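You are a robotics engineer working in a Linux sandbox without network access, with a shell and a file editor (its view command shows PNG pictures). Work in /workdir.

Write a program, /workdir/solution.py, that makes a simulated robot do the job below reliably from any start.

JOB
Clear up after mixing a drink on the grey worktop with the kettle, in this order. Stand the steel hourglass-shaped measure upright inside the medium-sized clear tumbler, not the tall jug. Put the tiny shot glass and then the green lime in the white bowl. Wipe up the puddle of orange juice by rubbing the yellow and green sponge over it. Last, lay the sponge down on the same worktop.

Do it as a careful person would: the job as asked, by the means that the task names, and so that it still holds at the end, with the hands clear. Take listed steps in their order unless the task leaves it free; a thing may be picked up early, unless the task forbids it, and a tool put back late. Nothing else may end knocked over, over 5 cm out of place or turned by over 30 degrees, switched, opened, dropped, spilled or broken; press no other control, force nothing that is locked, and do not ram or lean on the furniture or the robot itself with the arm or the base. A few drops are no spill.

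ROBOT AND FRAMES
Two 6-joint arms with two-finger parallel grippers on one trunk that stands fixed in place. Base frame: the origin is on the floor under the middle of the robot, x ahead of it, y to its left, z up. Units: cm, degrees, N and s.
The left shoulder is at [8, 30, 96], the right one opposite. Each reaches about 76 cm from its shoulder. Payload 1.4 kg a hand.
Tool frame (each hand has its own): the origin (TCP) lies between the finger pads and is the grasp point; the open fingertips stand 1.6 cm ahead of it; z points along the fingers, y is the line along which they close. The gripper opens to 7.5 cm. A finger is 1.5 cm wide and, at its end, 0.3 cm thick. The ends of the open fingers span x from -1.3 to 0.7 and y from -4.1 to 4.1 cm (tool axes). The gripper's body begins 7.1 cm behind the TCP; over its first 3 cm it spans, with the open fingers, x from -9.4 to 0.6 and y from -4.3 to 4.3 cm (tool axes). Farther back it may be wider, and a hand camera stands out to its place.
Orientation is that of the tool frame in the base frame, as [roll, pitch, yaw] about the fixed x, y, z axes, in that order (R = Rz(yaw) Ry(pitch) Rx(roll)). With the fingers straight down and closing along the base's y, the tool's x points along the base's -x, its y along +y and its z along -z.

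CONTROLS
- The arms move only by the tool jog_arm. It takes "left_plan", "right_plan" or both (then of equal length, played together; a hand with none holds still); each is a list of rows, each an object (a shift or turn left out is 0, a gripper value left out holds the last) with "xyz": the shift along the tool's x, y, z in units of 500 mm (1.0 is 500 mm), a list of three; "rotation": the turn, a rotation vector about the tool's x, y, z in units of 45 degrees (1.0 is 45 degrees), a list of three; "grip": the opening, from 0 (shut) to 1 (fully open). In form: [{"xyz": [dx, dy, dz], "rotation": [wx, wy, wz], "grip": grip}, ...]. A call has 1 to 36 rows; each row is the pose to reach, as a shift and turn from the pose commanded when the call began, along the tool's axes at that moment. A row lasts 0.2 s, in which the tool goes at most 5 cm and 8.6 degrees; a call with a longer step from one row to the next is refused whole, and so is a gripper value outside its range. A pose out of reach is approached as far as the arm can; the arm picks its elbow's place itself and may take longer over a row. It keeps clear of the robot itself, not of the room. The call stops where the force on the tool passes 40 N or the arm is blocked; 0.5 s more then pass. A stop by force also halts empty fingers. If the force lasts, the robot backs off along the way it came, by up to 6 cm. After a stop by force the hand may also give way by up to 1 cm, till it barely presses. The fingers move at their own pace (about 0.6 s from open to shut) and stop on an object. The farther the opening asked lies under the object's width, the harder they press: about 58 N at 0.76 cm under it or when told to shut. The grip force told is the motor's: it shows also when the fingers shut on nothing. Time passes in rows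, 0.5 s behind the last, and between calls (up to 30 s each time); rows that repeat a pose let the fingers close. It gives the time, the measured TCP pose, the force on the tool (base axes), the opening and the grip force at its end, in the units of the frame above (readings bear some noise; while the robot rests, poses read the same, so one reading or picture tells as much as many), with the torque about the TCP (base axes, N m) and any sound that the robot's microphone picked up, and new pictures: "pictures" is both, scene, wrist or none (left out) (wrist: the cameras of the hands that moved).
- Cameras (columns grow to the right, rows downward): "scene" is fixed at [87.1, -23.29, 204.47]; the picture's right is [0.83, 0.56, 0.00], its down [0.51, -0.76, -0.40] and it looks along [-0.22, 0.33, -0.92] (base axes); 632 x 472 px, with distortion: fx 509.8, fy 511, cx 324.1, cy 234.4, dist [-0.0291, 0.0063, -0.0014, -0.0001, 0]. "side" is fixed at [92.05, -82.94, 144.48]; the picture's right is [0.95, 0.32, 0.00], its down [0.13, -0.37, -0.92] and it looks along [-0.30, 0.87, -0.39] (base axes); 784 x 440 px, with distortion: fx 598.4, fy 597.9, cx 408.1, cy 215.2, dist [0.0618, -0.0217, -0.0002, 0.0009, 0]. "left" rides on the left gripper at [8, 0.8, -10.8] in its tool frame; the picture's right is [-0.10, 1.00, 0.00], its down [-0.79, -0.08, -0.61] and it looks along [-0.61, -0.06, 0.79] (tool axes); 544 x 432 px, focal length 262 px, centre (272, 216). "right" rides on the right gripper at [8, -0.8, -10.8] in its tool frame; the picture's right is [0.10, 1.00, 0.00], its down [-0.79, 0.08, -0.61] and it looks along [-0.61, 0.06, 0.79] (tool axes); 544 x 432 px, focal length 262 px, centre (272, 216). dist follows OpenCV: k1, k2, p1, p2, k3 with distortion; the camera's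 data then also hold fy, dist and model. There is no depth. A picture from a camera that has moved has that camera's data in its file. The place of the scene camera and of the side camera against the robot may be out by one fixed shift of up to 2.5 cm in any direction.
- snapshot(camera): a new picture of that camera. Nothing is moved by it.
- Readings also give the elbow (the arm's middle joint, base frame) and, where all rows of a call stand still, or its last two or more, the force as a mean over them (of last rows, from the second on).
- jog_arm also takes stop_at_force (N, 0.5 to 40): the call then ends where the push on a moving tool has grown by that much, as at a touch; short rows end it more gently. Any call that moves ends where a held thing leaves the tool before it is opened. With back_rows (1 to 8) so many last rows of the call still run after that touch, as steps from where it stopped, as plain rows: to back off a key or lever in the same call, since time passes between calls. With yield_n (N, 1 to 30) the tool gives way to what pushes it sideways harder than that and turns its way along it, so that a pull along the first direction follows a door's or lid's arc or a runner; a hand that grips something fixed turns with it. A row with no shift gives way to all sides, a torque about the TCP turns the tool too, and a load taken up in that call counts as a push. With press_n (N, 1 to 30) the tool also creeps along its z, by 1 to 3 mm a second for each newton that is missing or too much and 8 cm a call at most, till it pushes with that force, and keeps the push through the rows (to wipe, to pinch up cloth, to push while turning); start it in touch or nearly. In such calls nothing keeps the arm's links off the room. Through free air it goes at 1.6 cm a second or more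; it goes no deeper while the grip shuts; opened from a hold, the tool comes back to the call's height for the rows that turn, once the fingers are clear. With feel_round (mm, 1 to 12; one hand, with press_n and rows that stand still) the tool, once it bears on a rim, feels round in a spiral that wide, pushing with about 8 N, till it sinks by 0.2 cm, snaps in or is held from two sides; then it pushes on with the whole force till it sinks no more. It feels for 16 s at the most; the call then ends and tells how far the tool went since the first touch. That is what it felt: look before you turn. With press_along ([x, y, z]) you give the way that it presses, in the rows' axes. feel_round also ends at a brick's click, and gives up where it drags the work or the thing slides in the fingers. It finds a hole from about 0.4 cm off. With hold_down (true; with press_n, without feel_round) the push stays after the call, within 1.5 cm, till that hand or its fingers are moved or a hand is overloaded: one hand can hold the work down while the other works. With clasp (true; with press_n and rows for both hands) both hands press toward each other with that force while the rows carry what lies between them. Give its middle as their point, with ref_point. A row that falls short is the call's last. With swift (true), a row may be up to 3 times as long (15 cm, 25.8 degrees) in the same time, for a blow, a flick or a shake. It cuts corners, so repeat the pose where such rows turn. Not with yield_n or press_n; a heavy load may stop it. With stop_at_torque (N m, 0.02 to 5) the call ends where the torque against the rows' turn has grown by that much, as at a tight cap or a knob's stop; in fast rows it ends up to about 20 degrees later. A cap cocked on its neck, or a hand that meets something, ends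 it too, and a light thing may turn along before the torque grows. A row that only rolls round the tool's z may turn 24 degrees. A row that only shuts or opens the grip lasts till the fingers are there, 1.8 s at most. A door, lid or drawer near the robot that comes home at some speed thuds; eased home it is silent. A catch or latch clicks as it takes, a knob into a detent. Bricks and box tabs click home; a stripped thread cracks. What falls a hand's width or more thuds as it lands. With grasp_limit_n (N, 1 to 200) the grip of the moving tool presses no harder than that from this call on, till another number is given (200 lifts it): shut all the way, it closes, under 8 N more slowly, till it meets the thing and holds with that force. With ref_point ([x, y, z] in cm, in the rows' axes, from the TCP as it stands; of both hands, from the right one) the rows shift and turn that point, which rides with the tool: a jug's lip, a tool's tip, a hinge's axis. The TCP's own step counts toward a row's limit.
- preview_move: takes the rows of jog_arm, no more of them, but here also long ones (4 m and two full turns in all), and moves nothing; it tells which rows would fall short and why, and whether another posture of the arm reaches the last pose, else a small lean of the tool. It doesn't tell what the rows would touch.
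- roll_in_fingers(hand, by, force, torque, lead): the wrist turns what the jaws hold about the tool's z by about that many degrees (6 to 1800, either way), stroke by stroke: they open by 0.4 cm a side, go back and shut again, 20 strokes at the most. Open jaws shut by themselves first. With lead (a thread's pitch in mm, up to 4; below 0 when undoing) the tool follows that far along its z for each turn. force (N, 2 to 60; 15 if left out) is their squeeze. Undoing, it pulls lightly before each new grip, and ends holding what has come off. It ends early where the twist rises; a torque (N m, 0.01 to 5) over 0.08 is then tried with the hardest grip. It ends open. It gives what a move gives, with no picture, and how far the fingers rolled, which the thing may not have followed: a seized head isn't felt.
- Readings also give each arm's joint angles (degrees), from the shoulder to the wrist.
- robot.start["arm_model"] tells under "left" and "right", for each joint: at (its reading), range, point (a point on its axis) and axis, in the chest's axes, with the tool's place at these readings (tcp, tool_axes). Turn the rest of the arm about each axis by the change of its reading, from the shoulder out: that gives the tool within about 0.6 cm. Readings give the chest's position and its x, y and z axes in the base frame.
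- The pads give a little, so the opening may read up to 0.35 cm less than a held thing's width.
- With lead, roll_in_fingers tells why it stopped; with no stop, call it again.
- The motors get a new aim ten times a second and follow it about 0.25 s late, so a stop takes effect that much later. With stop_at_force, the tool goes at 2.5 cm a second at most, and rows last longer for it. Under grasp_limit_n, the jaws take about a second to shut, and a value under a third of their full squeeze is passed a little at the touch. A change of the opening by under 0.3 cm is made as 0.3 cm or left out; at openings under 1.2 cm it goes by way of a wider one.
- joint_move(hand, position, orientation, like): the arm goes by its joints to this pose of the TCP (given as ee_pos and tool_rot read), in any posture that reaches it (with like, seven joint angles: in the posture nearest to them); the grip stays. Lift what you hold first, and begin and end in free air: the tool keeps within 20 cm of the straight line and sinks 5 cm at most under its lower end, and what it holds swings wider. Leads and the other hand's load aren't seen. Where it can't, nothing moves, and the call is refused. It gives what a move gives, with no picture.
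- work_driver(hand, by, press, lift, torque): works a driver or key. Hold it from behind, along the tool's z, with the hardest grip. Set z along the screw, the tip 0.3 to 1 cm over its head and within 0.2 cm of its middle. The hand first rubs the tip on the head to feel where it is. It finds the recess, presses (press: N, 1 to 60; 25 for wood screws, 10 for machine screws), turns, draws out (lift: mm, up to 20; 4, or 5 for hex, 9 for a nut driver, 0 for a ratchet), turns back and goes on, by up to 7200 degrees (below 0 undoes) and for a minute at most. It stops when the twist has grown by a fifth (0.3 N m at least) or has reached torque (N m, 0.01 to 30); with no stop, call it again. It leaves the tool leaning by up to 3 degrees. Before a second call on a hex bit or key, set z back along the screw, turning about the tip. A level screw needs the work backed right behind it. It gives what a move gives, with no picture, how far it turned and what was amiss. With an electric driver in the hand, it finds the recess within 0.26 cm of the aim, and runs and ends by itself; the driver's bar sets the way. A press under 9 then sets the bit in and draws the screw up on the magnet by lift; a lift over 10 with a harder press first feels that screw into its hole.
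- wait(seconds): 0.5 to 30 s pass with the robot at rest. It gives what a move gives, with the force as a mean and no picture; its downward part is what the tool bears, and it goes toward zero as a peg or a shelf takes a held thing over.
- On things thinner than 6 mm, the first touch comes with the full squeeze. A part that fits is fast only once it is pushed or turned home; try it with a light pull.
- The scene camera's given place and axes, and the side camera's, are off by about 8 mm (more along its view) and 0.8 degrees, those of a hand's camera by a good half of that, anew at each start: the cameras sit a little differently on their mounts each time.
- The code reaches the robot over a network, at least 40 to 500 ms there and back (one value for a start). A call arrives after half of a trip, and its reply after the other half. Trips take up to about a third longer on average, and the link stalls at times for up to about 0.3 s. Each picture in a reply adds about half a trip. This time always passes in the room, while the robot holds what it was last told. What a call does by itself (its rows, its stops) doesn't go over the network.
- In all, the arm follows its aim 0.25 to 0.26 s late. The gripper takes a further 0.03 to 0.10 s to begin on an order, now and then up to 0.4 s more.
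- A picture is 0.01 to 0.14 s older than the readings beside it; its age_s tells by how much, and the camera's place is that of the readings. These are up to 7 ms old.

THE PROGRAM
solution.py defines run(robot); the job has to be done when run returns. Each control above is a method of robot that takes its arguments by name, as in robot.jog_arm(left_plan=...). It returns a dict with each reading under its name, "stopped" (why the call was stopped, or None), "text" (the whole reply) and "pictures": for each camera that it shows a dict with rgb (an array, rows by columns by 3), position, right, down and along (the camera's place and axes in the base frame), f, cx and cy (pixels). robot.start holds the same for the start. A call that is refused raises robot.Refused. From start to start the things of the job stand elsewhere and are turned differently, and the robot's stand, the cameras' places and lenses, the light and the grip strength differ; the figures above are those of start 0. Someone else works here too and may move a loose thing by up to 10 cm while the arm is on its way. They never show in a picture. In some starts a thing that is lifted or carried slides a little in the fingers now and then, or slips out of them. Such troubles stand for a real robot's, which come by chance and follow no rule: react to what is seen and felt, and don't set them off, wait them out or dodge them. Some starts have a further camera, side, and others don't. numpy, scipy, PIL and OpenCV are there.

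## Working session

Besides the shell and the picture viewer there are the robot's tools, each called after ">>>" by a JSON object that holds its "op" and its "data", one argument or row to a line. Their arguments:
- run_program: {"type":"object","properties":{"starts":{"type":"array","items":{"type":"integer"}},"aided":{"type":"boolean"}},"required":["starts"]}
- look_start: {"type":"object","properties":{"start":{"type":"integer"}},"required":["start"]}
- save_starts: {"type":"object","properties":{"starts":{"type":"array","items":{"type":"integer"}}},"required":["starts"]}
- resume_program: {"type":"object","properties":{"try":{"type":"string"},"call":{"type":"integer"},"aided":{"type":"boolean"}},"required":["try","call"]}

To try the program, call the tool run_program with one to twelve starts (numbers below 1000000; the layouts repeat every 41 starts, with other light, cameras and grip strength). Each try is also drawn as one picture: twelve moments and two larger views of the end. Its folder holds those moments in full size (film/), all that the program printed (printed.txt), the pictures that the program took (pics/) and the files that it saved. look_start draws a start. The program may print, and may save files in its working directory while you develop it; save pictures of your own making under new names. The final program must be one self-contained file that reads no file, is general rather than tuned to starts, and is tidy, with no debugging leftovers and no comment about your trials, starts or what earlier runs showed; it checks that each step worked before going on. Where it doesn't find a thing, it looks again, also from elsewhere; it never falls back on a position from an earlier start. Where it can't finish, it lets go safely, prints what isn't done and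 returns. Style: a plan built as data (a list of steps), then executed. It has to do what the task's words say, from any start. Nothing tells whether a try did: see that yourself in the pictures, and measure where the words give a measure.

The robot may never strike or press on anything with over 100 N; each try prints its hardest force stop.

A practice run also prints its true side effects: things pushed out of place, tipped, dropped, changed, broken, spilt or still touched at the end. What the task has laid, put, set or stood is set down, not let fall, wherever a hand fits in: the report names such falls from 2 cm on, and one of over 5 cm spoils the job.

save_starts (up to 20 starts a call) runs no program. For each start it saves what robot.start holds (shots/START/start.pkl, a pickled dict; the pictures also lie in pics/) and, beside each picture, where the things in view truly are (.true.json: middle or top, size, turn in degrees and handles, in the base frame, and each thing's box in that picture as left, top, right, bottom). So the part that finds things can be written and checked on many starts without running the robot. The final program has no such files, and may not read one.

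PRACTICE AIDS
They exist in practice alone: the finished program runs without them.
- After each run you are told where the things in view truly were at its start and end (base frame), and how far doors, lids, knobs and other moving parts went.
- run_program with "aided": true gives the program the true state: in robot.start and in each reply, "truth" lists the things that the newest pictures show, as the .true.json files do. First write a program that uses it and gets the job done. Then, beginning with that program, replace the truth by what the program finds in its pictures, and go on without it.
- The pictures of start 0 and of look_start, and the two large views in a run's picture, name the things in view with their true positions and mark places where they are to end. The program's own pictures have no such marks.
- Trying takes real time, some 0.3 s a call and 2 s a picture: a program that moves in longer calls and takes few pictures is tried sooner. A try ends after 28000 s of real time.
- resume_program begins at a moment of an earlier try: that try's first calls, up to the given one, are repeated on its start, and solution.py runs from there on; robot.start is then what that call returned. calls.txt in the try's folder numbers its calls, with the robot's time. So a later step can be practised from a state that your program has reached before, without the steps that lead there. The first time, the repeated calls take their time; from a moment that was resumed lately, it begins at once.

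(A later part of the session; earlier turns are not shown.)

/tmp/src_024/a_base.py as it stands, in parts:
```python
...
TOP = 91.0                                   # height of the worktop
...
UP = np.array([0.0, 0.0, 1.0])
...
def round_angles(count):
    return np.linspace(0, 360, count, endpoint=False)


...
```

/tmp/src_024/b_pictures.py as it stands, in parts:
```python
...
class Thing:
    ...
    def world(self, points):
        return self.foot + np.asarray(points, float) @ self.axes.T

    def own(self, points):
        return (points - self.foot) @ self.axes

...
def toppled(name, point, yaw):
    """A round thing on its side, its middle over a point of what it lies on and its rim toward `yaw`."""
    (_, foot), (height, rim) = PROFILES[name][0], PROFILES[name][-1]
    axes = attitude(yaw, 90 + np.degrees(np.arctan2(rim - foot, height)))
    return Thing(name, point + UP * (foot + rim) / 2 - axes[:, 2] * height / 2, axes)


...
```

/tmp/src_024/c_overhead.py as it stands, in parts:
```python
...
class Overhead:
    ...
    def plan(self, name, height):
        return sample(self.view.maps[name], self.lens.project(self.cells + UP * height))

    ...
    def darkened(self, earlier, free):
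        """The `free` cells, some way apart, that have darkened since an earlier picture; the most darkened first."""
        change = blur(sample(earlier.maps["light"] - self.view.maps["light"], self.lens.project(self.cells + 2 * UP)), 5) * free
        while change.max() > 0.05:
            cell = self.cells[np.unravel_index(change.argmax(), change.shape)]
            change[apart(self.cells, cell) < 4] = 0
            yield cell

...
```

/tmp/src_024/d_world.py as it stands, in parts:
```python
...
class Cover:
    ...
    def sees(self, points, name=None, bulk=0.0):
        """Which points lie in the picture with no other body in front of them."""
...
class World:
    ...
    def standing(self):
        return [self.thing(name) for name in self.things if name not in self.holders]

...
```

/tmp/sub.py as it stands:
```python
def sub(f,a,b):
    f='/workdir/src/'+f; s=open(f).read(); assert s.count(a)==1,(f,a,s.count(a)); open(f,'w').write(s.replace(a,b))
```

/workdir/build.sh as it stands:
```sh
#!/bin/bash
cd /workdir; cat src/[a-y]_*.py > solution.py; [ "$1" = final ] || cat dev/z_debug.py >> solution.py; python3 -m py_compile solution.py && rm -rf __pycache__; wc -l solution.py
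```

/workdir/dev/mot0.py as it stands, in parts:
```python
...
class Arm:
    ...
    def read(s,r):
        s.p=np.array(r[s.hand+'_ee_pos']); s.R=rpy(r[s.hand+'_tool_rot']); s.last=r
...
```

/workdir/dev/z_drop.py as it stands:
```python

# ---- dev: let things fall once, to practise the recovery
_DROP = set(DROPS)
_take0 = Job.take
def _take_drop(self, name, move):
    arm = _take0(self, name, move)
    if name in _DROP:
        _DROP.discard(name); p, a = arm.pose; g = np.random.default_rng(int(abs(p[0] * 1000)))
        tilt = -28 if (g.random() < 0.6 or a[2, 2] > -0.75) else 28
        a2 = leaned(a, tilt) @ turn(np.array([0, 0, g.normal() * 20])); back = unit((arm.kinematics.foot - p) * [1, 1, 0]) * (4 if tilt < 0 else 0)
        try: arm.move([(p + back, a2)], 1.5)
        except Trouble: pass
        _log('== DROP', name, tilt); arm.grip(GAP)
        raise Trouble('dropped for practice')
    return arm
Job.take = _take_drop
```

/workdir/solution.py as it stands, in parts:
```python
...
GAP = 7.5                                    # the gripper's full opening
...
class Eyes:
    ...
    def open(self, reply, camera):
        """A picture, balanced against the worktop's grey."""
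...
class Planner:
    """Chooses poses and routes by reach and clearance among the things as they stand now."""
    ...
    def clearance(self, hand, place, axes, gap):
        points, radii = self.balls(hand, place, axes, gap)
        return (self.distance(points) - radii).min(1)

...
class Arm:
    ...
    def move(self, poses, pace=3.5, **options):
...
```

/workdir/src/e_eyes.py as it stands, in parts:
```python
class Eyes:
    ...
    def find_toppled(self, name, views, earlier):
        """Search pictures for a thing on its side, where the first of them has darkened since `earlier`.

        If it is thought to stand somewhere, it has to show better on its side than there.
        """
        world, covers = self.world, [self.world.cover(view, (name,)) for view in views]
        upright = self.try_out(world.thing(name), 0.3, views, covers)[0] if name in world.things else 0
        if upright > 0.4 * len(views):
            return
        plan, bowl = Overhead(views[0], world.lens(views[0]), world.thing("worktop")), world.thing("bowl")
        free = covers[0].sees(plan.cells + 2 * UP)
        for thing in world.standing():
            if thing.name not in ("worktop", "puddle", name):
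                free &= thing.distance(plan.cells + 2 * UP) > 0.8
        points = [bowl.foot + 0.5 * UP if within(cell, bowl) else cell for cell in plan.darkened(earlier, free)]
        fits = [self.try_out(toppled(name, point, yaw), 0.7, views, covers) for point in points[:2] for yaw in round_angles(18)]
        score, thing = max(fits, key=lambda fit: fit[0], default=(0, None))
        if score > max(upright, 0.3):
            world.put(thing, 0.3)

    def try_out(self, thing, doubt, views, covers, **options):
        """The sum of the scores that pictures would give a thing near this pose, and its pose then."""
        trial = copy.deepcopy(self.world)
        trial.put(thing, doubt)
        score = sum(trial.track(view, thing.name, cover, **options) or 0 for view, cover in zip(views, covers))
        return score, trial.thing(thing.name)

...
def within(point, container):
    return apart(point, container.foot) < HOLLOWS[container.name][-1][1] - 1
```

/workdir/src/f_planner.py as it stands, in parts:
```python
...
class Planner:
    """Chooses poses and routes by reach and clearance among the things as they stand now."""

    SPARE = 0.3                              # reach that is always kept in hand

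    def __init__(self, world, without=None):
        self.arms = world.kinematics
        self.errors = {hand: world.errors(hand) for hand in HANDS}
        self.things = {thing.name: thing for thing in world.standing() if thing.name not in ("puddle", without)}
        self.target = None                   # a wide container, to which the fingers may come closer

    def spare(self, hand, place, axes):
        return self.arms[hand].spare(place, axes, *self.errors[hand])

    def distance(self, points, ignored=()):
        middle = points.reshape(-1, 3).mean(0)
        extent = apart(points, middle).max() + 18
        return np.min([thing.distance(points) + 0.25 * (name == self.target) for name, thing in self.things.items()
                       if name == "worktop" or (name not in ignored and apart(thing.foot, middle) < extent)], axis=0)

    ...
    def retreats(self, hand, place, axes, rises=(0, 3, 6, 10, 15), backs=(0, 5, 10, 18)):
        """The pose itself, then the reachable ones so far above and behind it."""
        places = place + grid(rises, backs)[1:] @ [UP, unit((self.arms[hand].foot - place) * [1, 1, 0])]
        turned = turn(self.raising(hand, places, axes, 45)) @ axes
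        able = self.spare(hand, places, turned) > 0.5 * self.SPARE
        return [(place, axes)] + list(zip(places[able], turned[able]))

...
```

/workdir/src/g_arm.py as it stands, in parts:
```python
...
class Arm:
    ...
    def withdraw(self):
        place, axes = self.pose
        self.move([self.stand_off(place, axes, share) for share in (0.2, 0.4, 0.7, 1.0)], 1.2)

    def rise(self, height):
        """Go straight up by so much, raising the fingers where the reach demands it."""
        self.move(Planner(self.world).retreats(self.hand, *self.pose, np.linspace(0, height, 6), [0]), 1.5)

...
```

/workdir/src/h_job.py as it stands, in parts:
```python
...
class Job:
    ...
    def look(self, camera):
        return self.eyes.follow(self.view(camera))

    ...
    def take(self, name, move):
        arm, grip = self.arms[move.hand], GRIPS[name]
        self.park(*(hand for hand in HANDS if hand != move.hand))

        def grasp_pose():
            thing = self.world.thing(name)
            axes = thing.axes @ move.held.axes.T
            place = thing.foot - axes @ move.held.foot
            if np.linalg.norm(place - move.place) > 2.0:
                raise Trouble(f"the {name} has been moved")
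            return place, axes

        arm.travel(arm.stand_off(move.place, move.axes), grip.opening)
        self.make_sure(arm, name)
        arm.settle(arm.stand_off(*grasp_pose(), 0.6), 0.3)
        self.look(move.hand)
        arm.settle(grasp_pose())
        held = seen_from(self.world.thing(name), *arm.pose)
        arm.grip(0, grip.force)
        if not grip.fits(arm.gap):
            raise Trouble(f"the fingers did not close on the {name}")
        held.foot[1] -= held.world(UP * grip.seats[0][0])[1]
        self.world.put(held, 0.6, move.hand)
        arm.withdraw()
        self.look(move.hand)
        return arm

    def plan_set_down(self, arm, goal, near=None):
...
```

View /workdir/v/m.png

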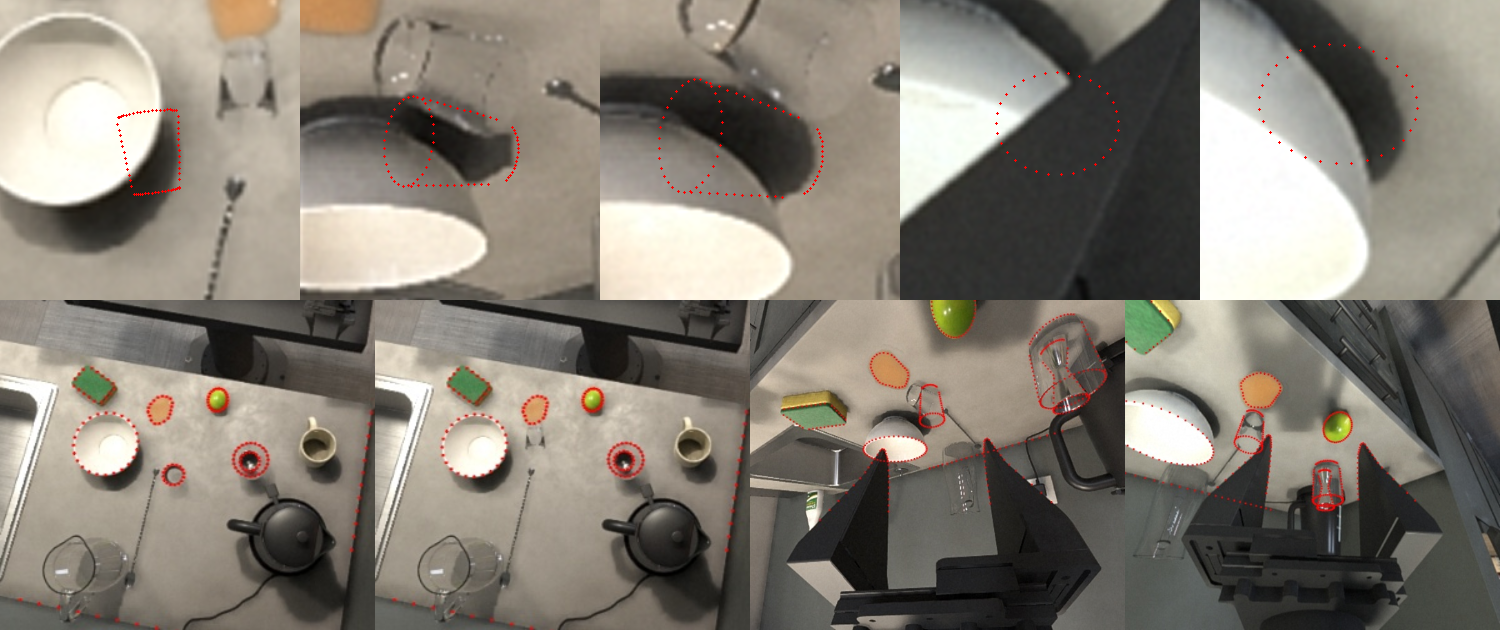

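```bash
cd /tmp; cat > ed2.py <<'E'
from sub import sub
sub('e_eyes.py','''        free = covers[0].sees(plan.cells + 2 * UP)
        for thing in world.standing():
            if thing.name not in ("worktop", "puddle", name):
                free &= thing.distance(plan.cells + 2 * UP) > 0.8
        points = [bowl.foot + 0.5 * UP if within(cell, bowl) else cell for cell in plan.darkened(earlier, free)]
        fits = [self.try_out(toppled(name, point, yaw), 0.7, views, covers) for point in points[:2] for yaw in round_angles(18)]
        score, thing = max(fits, key=lambda fit: fit[0], default=(0, None))
''','''
        def room(points):
            return np.min([thing.distance(points) for thing in world.standing()
                           if thing.name not in ("worktop", "puddle", name)], axis=0)

        free = covers[0].sees(plan.cells + 2 * UP) & (room(plan.cells + 2 * UP) > 0.8)
        points = [bowl.foot + 0.5 * UP if within(cell, bowl) else cell for cell in plan.darkened(earlier, free)]
        fits = [self.try_out(toppled(name, point, yaw), 0.7, views, covers) for point in points[:3] for yaw in round_angles(18)]
        score, thing = max((fit for fit in fits if room(fit[1].middle) > 1.2), key=lambda fit: fit[0], default=(0, None))
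''')
E
python3 ed2.py; cd /workdir/dev; export MALLOC_TRIM_THRESHOLD_=2000000000 MALLOC_MMAP_THRESHOLD_=2000000000; python3 t_top2.py "024_start53:15:22,24,25,26,27:shot glass" "019_start37:15:23:shot glass" "024_start14:15:20,22,24,26,28:shot glass" "024_start128:15:39,41,43,45,46:shot glass"
```

```text
[ 67.  -13.7  93.1] [86, 60, 108, 25, 21, 5, 14, 45, 90, 85, 56, 75, 71, 24, 28, 27, -60, -45]
[62.3 -9.5 93.1] [99, 92, 90, 75, 60, 42, 136, 124, 156, 94, 176, 116, 51, 80, 84, 97, 70, 77]
[53.8 -1.2 93.1] [198, 202, 159, 125, 83, 59, 107, 65, 94, 142, 146, 54, 55, 91, 115, 93, 103, 113]
14.308529615402222
[52.71 -2.89 93.09] 17.046107469036272
scene 0.40461888909339905 [52.82 -2.93 93.09] 18.165777110460894
left 0.26123344898223877 [52.71 -2.89 93.09] 17.046107469036272
left 0.3502444624900818 [52.55 -3.07 93.09] 14.1059623144174
right 0.5808112025260925 [52.63 -3.03 93.09] 14.949301129860984
right 0.5913109183311462 [52.75 -3.01 93.09] 16.994599576123665
[ 64.  -14.9  93.6] [32, 4, 3, -3, 22, 16, 4, 13, 19, 12, -8, -9, 16, 17, 13, -2, 20, 37]
[ 64.  -14.9  93.6] [32, 4, 3, -3, 22, 16, 4, 13, 19, 12, -8, -9, 16, 17, 13, -2, 20, 37]
[ 64.  -14.9  93.6] [32, 4, 3, -3, 22, 16, 4, 13, 19, 12, -8, -9, 16, 17, 13, -2, 20, 37]
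1.470283031463623
[ 64.67 -14.9   93.59] -14.861378623839045
scene 0.37925851345062256 [ 64.72 -14.9   93.59] -14.329650342150865
[43.8 24.4 93.1] [90, 69, 56, 28, 78, 162, 217, 211, 130, 117, 83, 57, 115, 52, 141, 108, 143, 109]
[45.8 20.9 93.1] [81, 67, 70, 104, 113, 141, 196, 206, 157, 115, 95, 116, 73, 97, 143, 142, 78, 69]
[40.5 22.  93.1] [113, 107, 68, 42, 29, 69, 202, 206, 176, 71, 69, 68, 54, 49, 144, 146, 123, 95]
20.88792586326599
[43.12 22.25 93.09] 129.39002370539004
scene 0.3024110794067383 [43.15 22.08 93.09] 131.43925558902902
left 0.6029747724533081 [43.1  22.03 93.09] 131.63968742186654
left None [43.12 22.25 93.09] 129.39002370539004
right 0.7240307927131653 [43.26 22.18 93.09] 127.55862466524263
right 0.6137434244155884 [43.19 22.2  93.09] 127.82741236904084
[55.5 -2.8 93.1] [195, 124, 101, 100, 75, 77, 130, 173, 230, 244, 242, 113, 90, 94, 101, 103, 46, 184]
[51.5 -2.  93.1] [198, 146, 133, 108, 101, 98, 86, 92, 162, 256, 137, 106, 106, 104, 97, 120, 163, 173]
[52.3 -6.  93.1] [156, 145, 120, 89, 90, 83, 63, 98, 151, 246, 127, 83, 56, 71, 110, 106, 151, 177]
18.716222524642944
[53.66 -3.55 93.09] 173.73149949734184
scene 0.16910181939601898 [53.66 -3.55 93.09] 173.73149949734184
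left 0.6495658159255981 [53.68 -3.48 93.09] 172.9626957842722
left 0.5817083716392517 [53.95 -3.89 93.09] 175.90454559000463
right 0.5922314524650574 [53.72 -3.75 93.09] 175.50285725095398
right 0.6025155186653137 [53.81 -3.66 93.09] 173.7486999769145
```

View /workdir/v/m.png

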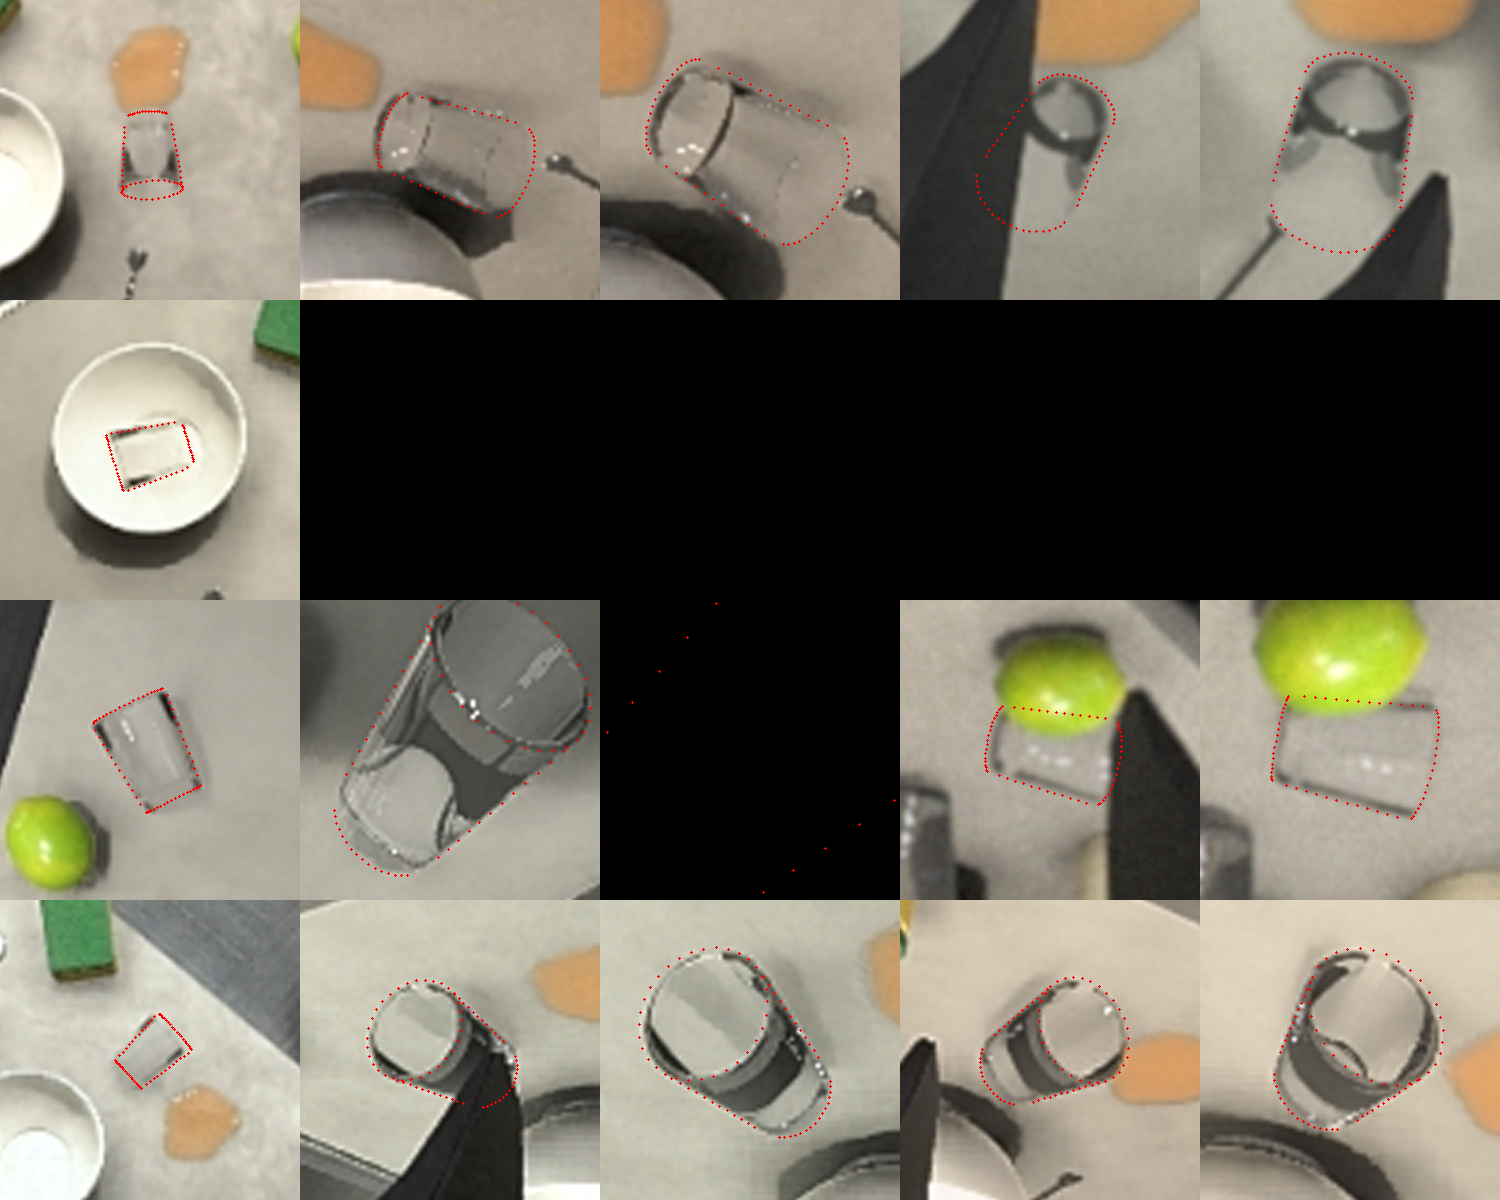

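```bash
cd /workdir; python3 - <<'E'
p='dev/z_drop.py'; s=open(p).read()
s=s.replace("        try: arm.move([(p + back, a2)], 1.5)","        if Planner(self.world).clearance(arm.hand, (p + back)[None], a2[None], GAP)[0] < 1.0: a2 = a; back = 0 * back; tilt = 0\n        try: arm.move([(p + back, a2)], 1.5)")
open(p,'w').write(s)
E
./build.sh; echo 'DROPS=["measure","lime","sponge"]' >> solution.py; cat dev/z_drop.py >> solution.py; python3 -m py_compile solution.py; rm -rf __pycache__
```

```text
2014 solution.py
```

>>> {"op": "run_program", "data": {
  "starts": [49,53,14,27,43,45]
}}

```text
start 49: the program ran to its end; ended at 322 s after 145 calls; force stops 0; side effects: sponge was laid on the spill, not wiped over it; picture: runs/025_start49/film.png
truly, at the start (base frame, cm): spirit measure middle [42.4, 13.2, 95.4], turned -166.0 degrees; tumbler top [70.5, 0.2, 92.5], turned 152.0 degrees; shot glass middle [59.2, 7.7, 94.0], turned -55.0 degrees; cereal bowl middle [64.7, -20.0, 94.4], turned 95.0 degrees; lime middle [42.3, -4.2, 93.4]; sponge middle [50.2, -20.3, 92.6]; left wet bar worktop top [70.8, 3.1, 91.0], turned -90.0 degrees; mug middle [53.0, 28.0, 95.7], turned -160.0 degrees; kettle switch middle [66.3, 20.3, 94.8], turned to 0.0 degrees (shut 0.0, open 14.0); top wet bar drawer middle [64.5, 8.8, 78.7], slid to 0.0 (shut 0.0, open 47.5)
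truly, at the end (base frame, cm): spirit measure middle [2.2, 20.1, 6.6], turned 51.0 degrees; tumbler top [70.5, 0.2, 92.5], turned 152.0 degrees; shot glass middle [59.2, 7.7, 94.0], turned -55.0 degrees; cereal bowl middle [64.7, -20.0, 94.4], turned 95.0 degrees; lime middle [42.3, -4.2, 93.4]; sponge middle [50.2, -20.3, 92.6]; left wet bar worktop top [70.8, 3.1, 91.0], turned -90.0 degrees; mug middle [53.0, 28.0, 95.7], turned -160.0 degrees; kettle switch middle [66.3, 20.3, 94.8], turned to 0.0 degrees (shut 0.0, open 14.0)
truly, parts that move: kettle switch turns from 0 (shut) to 14 (open) degrees: 0 at the start, 0 to 0 on the way, 0 at the end; top wet bar drawer slides from 0 (shut) to 475 (open) mm: 0 at the start, 0 to 0 on the way, 0 at the end; kettle lid turns from 0 (shut) to 82 (open) degrees: -0 at the start, -0 to -0 on the way, -0 at the end; second wet bar drawer slides from 0 (shut) to 475 (open) mm: 0 at the start, 0 to 0 on the way, 0 at the end
stand the measure in the tumbler: dropped for practice
stand the measure in the tumbler: the measure is not to be seen
stand the measure in the tumbler: the measure is not to be seen
stand the measure in the tumbler: the measure is not to be seen
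stand the measure in the tumbler: the measure is not to be seen
stand the measure in the tumbler: the measure is not to be seen
stand the measure in the tumbler: the measure is not to be seen
stand the measure in the tumbler: the measure is not to be seen
stand the measure in the tumbler: the measure is not to be seen
stand the measure in the tumbler: the measure is not to be seen
Not done: stand the measure in the tumbler
Not done: put the shot glass in the bowl
Not done: put the lime in the bowl
Not done: wipe up the puddle
Not done: lay the sponge on the worktop

start 53: the program ran to its end; ended at 396 s after 180 calls; force stops 0; side effects: none; picture: runs/025_start53/film.png
truly, at the start (base frame, cm): spirit measure middle [46.4, 18.1, 95.4], turned -50.0 degrees; tumbler top [55.7, 19.3, 92.5], turned -94.0 degrees; shot glass middle [62.0, 2.4, 94.0], turned -82.0 degrees; cereal bowl middle [57.9, -14.5, 94.4], turned 79.0 degrees; lime middle [41.3, 8.2, 93.4]; sponge middle [42.7, -22.4, 93.2]; left wet bar worktop top [65.8, 8.1, 91.0], turned -90.0 degrees; mug middle [48.0, 33.0, 95.7], turned -160.0 degrees; whisky tumbler middle [55.7, 19.3, 95.4], turned -94.0 degrees; kettle switch middle [61.3, 25.3, 94.8], turned to 0.0 degrees (shut 0.0, open 14.0); top wet bar drawer middle [59.5, 13.8, 78.7], slid to 0.0 (shut 0.0, open 47.5); kettle base middle [71.0, 30.8, 92.1], turned -90.0 degrees; kettle middle [71.0, 27.7, 102.4], turned -90.0 degrees; second wet bar drawer middle [59.5, 13.8, 64.1], slid to 0.0 (shut 0.0, open 47.5)
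truly, at the end (base frame, cm): spirit measure middle [55.7, 19.3, 96.9], turned -62.0 degrees; tumbler top [55.7, 19.3, 92.5], turned -94.0 degrees; shot glass middle [55.9, -14.5, 94.9], turned -87.0 degrees; cereal bowl middle [57.9, -14.5, 94.4], turned 79.0 degrees; lime middle [60.7, -14.2, 94.8]; sponge middle [44.0, -21.3, 92.6]; left wet bar worktop top [65.8, 8.1, 91.0], turned -90.0 degrees; mug middle [48.0, 33.0, 95.7], turned -160.0 degrees; whisky tumbler middle [55.7, 19.3, 95.4], turned -94.0 degrees; kettle switch middle [61.3, 25.3, 94.8], turned to 0.0 degrees (shut 0.0, open 14.0); kettle lid middle [71.1, 30.5, 112.5], turned to -0.0 degrees (shut 0.0, open 82.0)
truly, parts that move: kettle switch turns from 0 (shut) to 14 (open) degrees: 0 at the start, 0 to 0 on the way, 0 at the end; top wet bar drawer slides from 0 (shut) to 475 (open) mm: 0 at the start, 0 to 0 on the way, 0 at the end; second wet bar drawer slides from 0 (shut) to 475 (open) mm: 0 at the start, 0 to 0 on the way, 0 at the end; kettle lid turns from 0 (shut) to 82 (open) degrees: -0 at the start, -0 to -0 on the way, -0 at the end
stand the measure in the tumbler: dropped for practice
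put the lime in the bowl: dropped for practice
wipe up the puddle: dropped for practice

start 14: the program ran to its end; ended at 520 s after 172 calls; force stops 0; side effects: jigger on the floor; sponge was laid on the spill, not wiped over it; picture: runs/025_start14/film.png
truly, at the start (base frame, cm): spirit measure middle [42.9, 28.4, 95.4], turned -26.0 degrees; tumbler top [57.3, 26.1, 92.5], turned -178.0 degrees; shot glass middle [55.8, 14.6, 94.0], turned -2.0 degrees; cereal bowl middle [57.6, -4.0, 94.4], turned 0.0 degrees; lime middle [38.9, 15.5, 93.4]; sponge middle [43.1, -8.3, 92.6]; left wet bar worktop top [65.8, 18.1, 91.0], turned -90.0 degrees; mug middle [48.0, 43.0, 95.7], turned -160.0 degrees; whisky tumbler middle [57.3, 26.1, 95.4], turned -178.0 degrees; kettle switch middle [61.3, 35.3, 94.8], turned to 0.0 degrees (shut 0.0, open 14.0); top wet bar drawer middle [59.5, 23.8, 78.7], slid to 0.0 (shut 0.0, open 47.5); second wet bar drawer middle [59.5, 23.8, 64.1], slid to 0.0 (shut 0.0, open 47.5); kettle base middle [71.0, 40.8, 92.1], turned -90.0 degrees; kettle middle [71.0, 37.7, 102.4], turned -90.0 degrees
truly, at the end (base frame, cm): spirit measure middle [17.3, 19.4, 4.4], turned 60.0 degrees; tumbler top [57.3, 26.1, 92.5], turned -178.0 degrees; shot glass middle [55.8, 14.6, 94.0], turned -2.0 degrees; cereal bowl middle [57.6, -4.0, 94.4], turned 0.0 degrees; lime middle [38.9, 15.5, 93.4]; sponge middle [43.1, -8.3, 92.6]; left wet bar worktop top [65.8, 18.1, 91.0], turned -90.0 degrees; mug middle [48.0, 43.0, 95.7], turned -160.0 degrees; whisky tumbler middle [57.3, 26.1, 95.4], turned -178.0 degrees; kettle switch middle [61.3, 35.3, 94.8], turned to 0.0 degrees (shut 0.0, open 14.0); kettle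 lid middle [71.1, 40.5, 112.5], turned to -0.0 degrees (shut 0.0, open 82.0)
truly, parts that move: kettle switch turns from 0 (shut) to 14 (open) degrees: 0 at the start, 0 to 0 on the way, 0 at the end; top wet bar drawer slides from 0 (shut) to 475 (open) mm: 0 at the start, 0 to 0 on the way, 0 at the end; second wet bar drawer slides from 0 (shut) to 475 (open) mm: 0 at the start, 0 to 0 on the way, 0 at the end; kettle lid turns from 0 (shut) to 82 (open) degrees: -0 at the start, -0 to -0 on the way, -0 at the end
stand the measure in the tumbler: dropped for practice
stand the measure in the tumbler: the measure is not where it was
stand the measure in the tumbler: the measure is not where it was
stand the measure in the tumbler: the fingers did not close on the measure
stand the measure in the tumbler: the fingers did not close on the measure
stand the measure in the tumbler: the fingers did not close on the measure
stand the measure in the tumbler: the left arm was stopped: out of reach
stand the measure in the tumbler: the left arm cannot take that posture
stand the measure in the tumbler: the left arm cannot take that posture
stand the measure in the tumbler: the left arm cannot take that posture
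Not done: stand the measure in the tumbler
Not done: put the shot glass in the bowl
Not done: put the lime in the bowl
Not done: wipe up the puddle
Not done: lay the sponge on the worktop

start 27: the program ran to its end; ended at 458 s after 219 calls; force stops 0; side effects: lime on the floor; sponge was laid on the spill, not wiped over it; picture: runs/025_start27/film.png
truly, at the start (base frame, cm): spirit measure middle [55.5, 21.8, 95.4], turned 29.0 degrees; tumbler top [61.5, 8.5, 92.5], turned 96.0 degrees; shot glass middle [51.8, 3.6, 94.0], turned 58.0 degrees; cereal bowl middle [58.7, -13.8, 94.4], turned -92.0 degrees; lime middle [40.9, 6.8, 93.4]; sponge middle [39.5, -17.4, 92.6]; left wet bar worktop top [65.8, 8.1, 91.0], turned -90.0 degrees; mug middle [48.0, 33.0, 95.7], turned -160.0 degrees; kettle switch middle [61.3, 25.3, 94.8], turned to 0.0 degrees (shut 0.0, open 14.0); top wet bar drawer middle [59.5, 13.8, 78.7], slid to 0.0 (shut 0.0, open 47.5); whisky tumbler middle [61.5, 8.5, 95.4], turned 96.0 degrees; second wet bar drawer middle [59.5, 13.8, 64.1], slid to 0.0 (shut 0.0, open 47.5); kettle base middle [71.0, 30.8, 92.1], turned -90.0 degrees; kettle middle [71.0, 27.7, 102.4], turned -90.0 degrees
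truly, at the end (base frame, cm): spirit measure middle [62.0, 8.3, 96.9], turned -77.0 degrees; tumbler top [61.5, 8.5, 92.5], turned 96.0 degrees; shot glass middle [57.0, -13.9, 94.8], turned 27.0 degrees; cereal bowl middle [58.7, -13.8, 94.4], turned -92.0 degrees; lime middle [34.1, 12.5, 2.4]; sponge middle [39.5, -17.4, 92.6]; left wet bar worktop top [65.8, 8.1, 91.0], turned -90.0 degrees; mug middle [48.0, 33.0, 95.7], turned -160.0 degrees; kettle switch middle [61.3, 25.3, 94.8], turned to 0.0 degrees (shut 0.0, open 14.0); kettle lid middle [71.1, 30.5, 112.5], turned to -0.0 degrees (shut 0.0, open 82.0); whisky tumbler middle [61.5, 8.5, 95.4], turned 96.0 degrees
truly, parts that move: kettle switch turns from 0 (shut) to 14 (open) degrees: 0 at the start, 0 to 0 on the way, 0 at the end; top wet bar drawer slides from 0 (shut) to 475 (open) mm: 0 at the start, 0 to 0 on the way, 0 at the end; second wet bar drawer slides from 0 (shut) to 475 (open) mm: 0 at the start, 0 to 0 on the way, 0 at the end; kettle lid turns from 0 (shut) to 82 (open) degrees: -0 at the start, -0 to -0 on the way, -0 at the end
stand the measure in the tumbler: dropped for practice
put the lime in the bowl: dropped for practice
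put the lime in the bowl: the lime is not to be seen
put the lime in the bowl: the lime is not to be seen
put the lime in the bowl: the lime is not to be seen
put the lime in the bowl: the lime is not to be seen
put the lime in the bowl: the lime is not to be seen
put the lime in the bowl: the lime is not to be seen
put the lime in the bowl: the lime is not to be seen
put the lime in the bowl: the lime is not to be seen
put the lime in the bowl: the lime is not to be seen
Not done: put the lime in the bowl
Not done: wipe up the puddle
Not done: lay the sponge on the worktop

start 43: the program ran to its end; ended at 302 s after 130 calls; force stops 0; side effects: jigger on the floor; sponge was laid on the spill, not wiped over it; picture: runs/025_start43/film.png
truly, at the start (base frame, cm): spirit measure middle [43.9, 14.8, 95.4], turned 17.0 degrees; tumbler top [54.2, 14.9, 92.5], turned -2.0 degrees; shot glass middle [63.2, 7.2, 94.0], turned -153.0 degrees; cereal bowl middle [59.0, -15.0, 94.4], turned 0.0 degrees; lime middle [51.9, 5.6, 93.4]; sponge middle [40.9, -27.6, 92.6]; left wet bar worktop top [65.8, 8.1, 91.0], turned -90.0 degrees; mug middle [48.0, 33.0, 95.7], turned -160.0 degrees; whisky tumbler middle [54.2, 14.9, 95.4], turned -2.0 degrees; kettle switch middle [61.3, 25.3, 94.8], turned to 0.0 degrees (shut 0.0, open 14.0); top wet bar drawer middle [59.5, 13.8, 78.7], slid to 0.0 (shut 0.0, open 47.5); second wet bar drawer middle [59.5, 13.8, 64.1], slid to 0.0 (shut 0.0, open 47.5); kettle base middle [71.0, 30.8, 92.1], turned -90.0 degrees; kettle middle [71.0, 27.7, 102.4], turned -90.0 degrees
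truly, at the end (base frame, cm): spirit measure middle [12.6, 16.5, 4.9], turned 20.0 degrees; tumbler top [54.2, 14.9, 92.5], turned -2.0 degrees; shot glass middle [63.2, 7.2, 94.0], turned -153.0 degrees; cereal bowl middle [59.0, -15.0, 94.4], turned 0.0 degrees; lime middle [51.9, 5.6, 93.4]; sponge middle [40.9, -27.6, 92.6]; left wet bar worktop top [65.8, 8.1, 91.0], turned -90.0 degrees; mug middle [48.0, 33.0, 95.7], turned -160.0 degrees; whisky tumbler middle [54.2, 14.9, 95.4], turned -2.0 degrees; kettle switch middle [61.3, 25.3, 94.8], turned to 0.0 degrees (shut 0.0, open 14.0); kettle lid middle [71.1, 30.5, 112.5], turned to -0.0 degrees (shut 0.0, open 82.0)
truly, parts that move: kettle switch turns from 0 (shut) to 14 (open) degrees: 0 at the start, 0 to 0 on the way, 0 at the end; top wet bar drawer slides from 0 (shut) to 475 (open) mm: 0 at the start, 0 to 0 on the way, 0 at the end; second wet bar drawer slides from 0 (shut) to 475 (open) mm: 0 at the start, 0 to 0 on the way, 0 at the end; kettle lid turns from 0 (shut) to 82 (open) degrees: -0 at the start, -0 to -0 on the way, -0 at the end
stand the measure in the tumbler: dropped for practice
stand the measure in the tumbler: the measure cannot be reached
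stand the measure in the tumbler: the measure is not to be seen
stand the measure in the tumbler: the measure cannot be reached
stand the measure in the tumbler: the measure is not to be seen
stand the measure in the tumbler: the measure is not to be seen
stand the measure in the tumbler: the measure is not to be seen
stand the measure in the tumbler: the measure is not to be seen
stand the measure in the tumbler: the measure cannot be reached
stand the measure in the tumbler: the measure is not to be seen
Not done: stand the measure in the tumbler
Not done: put the shot glass in the bowl
Not done: put the lime in the bowl
Not done: wipe up the puddle
Not done: lay the sponge on the worktop

start 45: the program ran to its end; ended at 145 s after 65 calls; force stops 0; side effects: jigger on the floor; jigger was dropped, not set down; sponge was laid on the spill, not wiped over it; picture: runs/025_start45/film.png
truly, at the start (base frame, cm): spirit measure middle [41.1, 28.7, 95.4], turned 120.0 degrees; tumbler top [51.8, 16.4, 92.5], turned -25.0 degrees; shot glass middle [66.5, 15.6, 94.0], turned -5.0 degrees; cereal bowl middle [59.9, -4.6, 94.4], turned -2.0 degrees; lime middle [38.2, 13.7, 93.4]; sponge middle [43.8, -11.4, 92.6]; left wet bar worktop top [65.8, 18.1, 91.0], turned -90.0 degrees; mug middle [48.0, 43.0, 95.7], turned -160.0 degrees; kettle switch middle [61.3, 35.3, 94.8], turned to 0.0 degrees (shut 0.0, open 14.0); whisky tumbler middle [51.8, 16.4, 95.4], turned -25.0 degrees
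truly, at the end (base frame, cm): spirit measure middle [9.7, 31.5, 2.0], turned 163.0 degrees; tumbler top [51.8, 16.4, 92.5], turned -25.0 degrees; shot glass middle [66.5, 15.6, 94.0], turned -5.0 degrees; cereal bowl middle [59.9, -4.6, 94.4], turned -2.0 degrees; lime middle [38.2, 13.7, 93.4]; sponge middle [43.8, -11.4, 92.6]; left wet bar worktop top [65.8, 18.1, 91.0], turned -90.0 degrees; mug middle [48.0, 43.0, 95.7], turned -160.0 degrees; whisky tumbler middle [51.8, 16.4, 95.4], turned -25.0 degrees; kettle switch middle [61.3, 35.3, 94.8], turned to 0.0 degrees (shut 0.0, open 14.0)
truly, parts that move: kettle switch turns from 0 (shut) to 14 (open) degrees: 0 at the start, 0 to 0 on the way, 0 at the end; top wet bar drawer slides from 0 (shut) to 475 (open) mm: 0 at the start, 0 to 0 on the way, 0 at the end; kettle lid turns from 0 (shut) to 82 (open) degrees: -0 at the start, -0 to -0 on the way, -0 at the end; second wet bar drawer slides from 0 (shut) to 475 (open) mm: 0 at the start, 0 to 0 on the way, 0 at the end
stand the measure in the tumbler: dropped for practice
stand the measure in the tumbler: the measure cannot be reached
stand the measure in the tumbler: the measure cannot be reached
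stand the measure in the tumbler: the measure cannot be reached
stand the measure in the tumbler: the measure cannot be reached
stand the measure in the tumbler: the measure cannot be reached
stand the measure in the tumbler: the measure cannot be reached
stand the measure in the tumbler: the measure cannot be reached
stand the measure in the tumbler: the measure cannot be reached
stand the measure in the tumbler: the measure cannot be reached
Not done: stand the measure in the tumbler
Not done: put the shot glass in the bowl
Not done: put the lime in the bowl
Not done: wipe up the puddle
Not done: lay the sponge on the worktop
```

```bash
cd /workdir; awk '/DROP/{f=1} f' runs/025_start14/log.txt | grep -v "FIND.*-> *J\|tour\|FIND.*-> *$" | sed 's/pud[0-9-]* //; s/wor[0-9-]* //; s/lim[0-9-]* //; s/spo[0-9-]* //; s/J\[[^]]*\]//' | cut -c1-150 | tail -42; echo; awk '/DROP/{f=1} f' runs/025_start53/log.txt | grep "DROP\|TOPPLED\|raise_up\|FIND.*-> [a-z]\|== take"  | cut -c1-150;  awk '/DROP/{f=1} f' runs/025_start27/log.txt | grep "DROP\|TOPPLED\|raise_up\|FIND.*-> [a-z]\|== take"  | cut -c1-150
```

```text
  #85 left mea-3  
148 t440 l to [33.4 36.1 93.1] L42 err [0.1 0.6 -0.8] mm [0.3 0.1 -0.0] F [0.3 -0.5 2.2] gap 6.43 
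149 grip 35 {'grip': 0.0} gaps 0.0 7.5 25.6 0.0 
!! TROUBLE the fingers did not close on the measure
== recover 
150 grip  {} gaps 0.0 7.5 25.5 0.0 
151 t446 l to [32.4 34.5 99.2] L42 err [0.8 -0.0 0.8] mm [-0.5 -0.2 -0.1] F [0.9 0.6 -1.7] gap 0.0 
152 t449 l to [32.5 34.5 107.0] L42 err [-0.4 0.1 1.2] mm [-0.2 -0.1 -0.3] F [-3.3 0.6 -1.9] gap 0.0 
== survey
153 t455 l to [27.6 29.6 111.9] L50 err [-2.1 -2.5 1.3] mm [-0.6 -0.3 0.2] F [-0.7 -1.1 -1.5] gap 0.0 
  #86 scene bow81 mea-11 tum91 sho83 
  #87 scene FIND ['measure', 'measure'] -> mea[78.8 34.0 91.0]  mea>[78.8 34.0 91.0]
155 t459 l to [32.3 18.6 110.2] L31 err [1.9 1.0 -2.3] mm [0.2 0.7 -0.1] F [-2.2 1.6 -3.4] gap 7.5 
  #88 left bow83 tum69 sho54  
157 t463 l to [39.1 8.6 111.5] L39 err [-1.0 -0.7 -0.4] mm [-0.1 0.3 -0.1] F [-2.7 3.6 -3.5] gap 7.5 
  #89 left bow81 tum84 sho51  
159 t468 l to [27.7 29.5 111.9] L50 err [0.5 1.3 -1.6] mm [0.1 -0.3 0.1] F [0.4 -0.9 1.5] gap 7.5 
160 t471 r to [27.2 -12.2 109.6] L29 err [-0.7 0.9 -0.9] mm [-0.3 0.5 0.7] F [-1.2 -2.3 -3.7] gap 7.5 
  #90 right bow77 tum58 sho48  
162 t475 r to [30.8 -0.7 111.0] L37 err [3.9 -0.6 -2.5] mm [0.1 -0.3 -0.2] F [0.4 -1.3 -0.4] gap 7.5 
  #91 right bow77 tum69 sho52  
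164 t481 r to [27.2 -30.3 111.0] L48 err [-1.8 -0.4 3.1] mm [0.2 -0.3 -0.2] F [1.3 0.8 2.4] gap 7.5 
  #92 scene TOPPLED measure [33.9 11.7 93.0] yaw -160  mea>[38.0 13.3 92.9]
== raise_up measure
== take measure 
165 t505 l to [28.8 10.3 99.4] L39 err [-1.0 0.5 -0.0] mm [0.1 -0.1 0.2] F [-0.3 0.5 1.4] gap 6.4 
  #93 scene bow81 mea-0 tum91 sho83 
  #94 left mea8  
168 t510 l to [15.1 22.3 99.4] L39 err [1.1 -2.8 3.1] mm [1.2 -1.0 -0.5] F [-0.5 0.1 1.4] gap 6.4 out of reach
!! TROUBLE the left arm was stopped: out of reach
== recover 
169 grip  {} gaps 6.4 7.5 0.0 0.1 
!! TROUBLE the left arm cannot take that posture
== recover 
170 grip  {} gaps 6.4 7.5 0.0 0.1 
!! TROUBLE the left arm cannot take that posture
== recover 
171 grip  {} gaps 6.4 7.5 0.1 0.0 
!! TROUBLE the left arm cannot take that posture
== give_up
172 t520 l to [27.9 29.7 111.9] L49 err [1.0 4.7 -4.4] mm [-0.3 0.7 0.4] F [-1.3 -1.1 -2.7] gap 6.4 
cpu 182.604827964

== DROP measure -28
  #13 scene FIND ['measure'] -> mea[37.5 22.8 91.0] 
  #16 scene TOPPLED measure [37.4 22.9 95.4] yaw 0 
== take measure 
== take shot glass 
== take lime 
== DROP lime 28
  #41 scene FIND ['bowl', 'lime'] -> lim[48.4 7.1 91.0] 
== take lime 
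== take sponge 
== DROP sponge -28
  #56 scene FIND ['bowl', 'sponge'] -> spo[38.0 -26.2 91.0] 
== take sponge 
== DROP measure -28
  #15 scene FIND ['measure'] -> mea[47.0 27.6 91.0] 
  #20 scene TOPPLED measure [46.9 27.6 95.4] yaw 0 
== take measure 
== take shot glass 
== take lime 
== DROP lime -28
```

```bash
cd /tmp; cat > ed3.py <<'E'
from sub import sub
sub('e_eyes.py','''            return np.min([thing.distance(points) for thing in world.standing()
                           if thing.name not in ("worktop", "puddle", name)], axis=0)
''','''            others = [thing for thing in world.standing() if thing.name not in ("worktop", "puddle", name)]
            return np.min([plan.worktop.own(points)[..., 0]] + [thing.distance(points) for thing in others], axis=0)
''')
sub('f_planner.py','''        able = self.spare(hand, places, turned) > 0.5 * self.SPARE
''','''        able = (self.spare(hand, places, turned) > 0.5 * self.SPARE) & (places[:, 0] > min(place[0] - 1, self.NEAREST))
''')
sub('f_planner.py','''    SPARE = 0.3                              # reach that is always kept in hand
''','''    SPARE = 0.3                              # reach that is always kept in hand
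    NEAREST = 22.0                           # how far ahead of the trunk the hands stay
''')
sub('h_job.py','''        arm.withdraw()
        self.look(move.hand)
        return arm
''','''        if self.world.thing("worktop").own(move.place)[0] < 10:        # not out over the edge
            arm.rise(6)
        else:
            arm.withdraw()
        self.look(move.hand)
        return arm
''')
sub('h_job.py','''                arm.withdraw()
                arm.rise(max(TOP + 16''','''                if Planner(self.world).clearance(hand, *(part[None] for part in arm.pose), GAP) < 4:
                    arm.withdraw()
                arm.rise(max(TOP + 16''')
E
python3 ed3.py; cd /workdir; grep -h "^ *[0-9]* t" runs/0{18,19,20,23}_*/log.txt | awk '{gsub(/\[/,"",$5); print $5}' | sort -n | head -8; cd dev; cat t_plan.py | head -70
```

```text
19.1
19.2
19.2
19.3
19.3
19.4
20.0
20.2
from t_rec import *
def world_from_truth(i,seed=None):
    f=f'/tmp/w{i}.pkl'
    r=start(i); W=World(r)
    if os.path.exists(f): D=pickle.load(open(f,'rb'))
    else:
        T=truth(i); E=Eyes(W); v=E.open(r,'scene'); E.find(v,Eyes.ORDER,{})
        off=np.r_[np.array(T['cereal bowl']['centre'][:2])-W.thing('bowl').foot[:2],0]; D={}
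        for n in list(W.things):
            t=W.thing(n); t.foot=t.foot+off
            if n in NAMES and NAMES[n] in T and n!='mug': t.foot=np.r_[T[NAMES[n]]['centre'][:2],TOP]
            if n=='mug': t.axes=turn(UP*-160)
            D[n]=dict(t.__dict__)
        pickle.dump(D,open(f,'wb')); W=World(r)
    for n,d in D.items(): W.put(Thing(**d),0.1)
    if seed is not None:
        g=np.random.default_rng(seed+i*100)
        for h in HANDS: W.state[W.slots[h,'joints']]=g.normal(size=9)*np.array(W.SPREADS['joints'])*0.7
    J=Job.__new__(Job); J.world=W; J.sponge_home=W.thing('sponge').foot; J.spill=W.thing("puddle").foot; J.lime_costs=None
    return J
def lean(a): return np.degrees(np.arccos(-a[2,2]))
def sim(J,name,goal,out):
    W=J.world; t0=time.time()
    def do(move,g):
        P=Planner(W); park=W.pose_at(move.hand,Job.PARKED); h=move.hand
        try:
            P.route(h,park,P.stand_off(h,move.place,move.axes),GRIPS[name].opening)
            P=Planner(W,name); c0=P.clearance(h,move.place[None],move.axes[None],GRIPS[name].opening)[0]; s0=P.spare(h,move.place,move.axes)
            d=P.set_down(h,move.held,g); P=Planner(W,name); way=d.way_down(g.entry)
            c1=P.clearance(h,*way,GRIPS[name].width+.8).min(); s1=P.spare(h,*way).min()
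            P.route(h,P.stand_off(h,move.place,move.axes),next(zip(*way)),GRIPS[name].width,move.held)
            pv=UP*LIME[2]*(name=='lime')
            W.put(Thing(name,d.place+d.axes@move.held.world(pv)-pv,turn(UP*bearing(d.axes@move.held.axes[:,0]))),0.1)
            Planner(W).route(h,P.stand_off(h,d.place,d.axes),park,GRIPS[name].width+.8)
        except Trouble as e: out.append(f'NOROUTE({e})'); return
        out.append(f'{name[:3]} {h[0]}{lean(move.axes):.0f}/{lean(d.axes):.0f} {move.cost:.0f}'+(f' c{c0:.1f}/{c1:.1f}' if min(c0,c1)<0.6 else '')+(f' s{s0:.1f}/{s1:.1f}' if min(s0,s1)<0.8 else '')+(f' z{W.thing(name).foot[2]-TOP+LIME[2]:.1f}' if name=='lime' and g.support=='bowl' else ''))
    move=Planner(W,name).grasp(W.thing(name),goal(J))
    if move.cost>12:
        s=J.stopover(name,goal,move.cost)
        if s:
            out.append(f'R({move.cost:.0f})'); do(*s); move=Planner(W,name).grasp(W.thing(name),goal(J))
    if not move.hand: out.append(name[:3]+' FAIL')
    else: do(move,goal(J))
    out.append(f'[{time.time()-t0:.0f}s]|')
if __name__=='__main__':
  seed=int(os.environ['SEED']) if 'SEED' in os.environ else None
  for i in [int(a) for a in sys.argv[1:]] or starts():
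    J=world_from_truth(i,seed); out=[]
    for name,goal in (("measure", in_tumbler), ("shot glass", at_side_of_bowl),("lime", low_in_bowl), ("sponge", on_puddle)): sim(J,name,goal,out)
    print(i,' '.join(out),flush=True)
```

```bash
cd /tmp; python3 -c "
from sub import sub
sub('f_planner.py','NEAREST = 22.0','NEAREST = 19.0')"; cd /workdir; ./build.sh; cd dev; export MALLOC_TRIM_THRESHOLD_=2000000000 MALLOC_MMAP_THRESHOLD_=2000000000; (python3 t_plan.py 0 1 2 3 4 5 6 7 8 9 10 11 12 13 14 15 16 17 18 > /tmp/p1.txt 2>&1 &); python3 t_plan.py 19 20 22 23 24 25 26 27 28 29 30 31 32 33 34 35 36 37 38 39 > /tmp/p2.txt 2>&1; sleep 45; cat /tmp/p1.txt /tmp/p2.txt | cut -c1-210
```

```text
2019 solution.py
Still running in the background as job /tmp/bash_jobs.1000/01a6fb3ba9cd (pid 10125).
```

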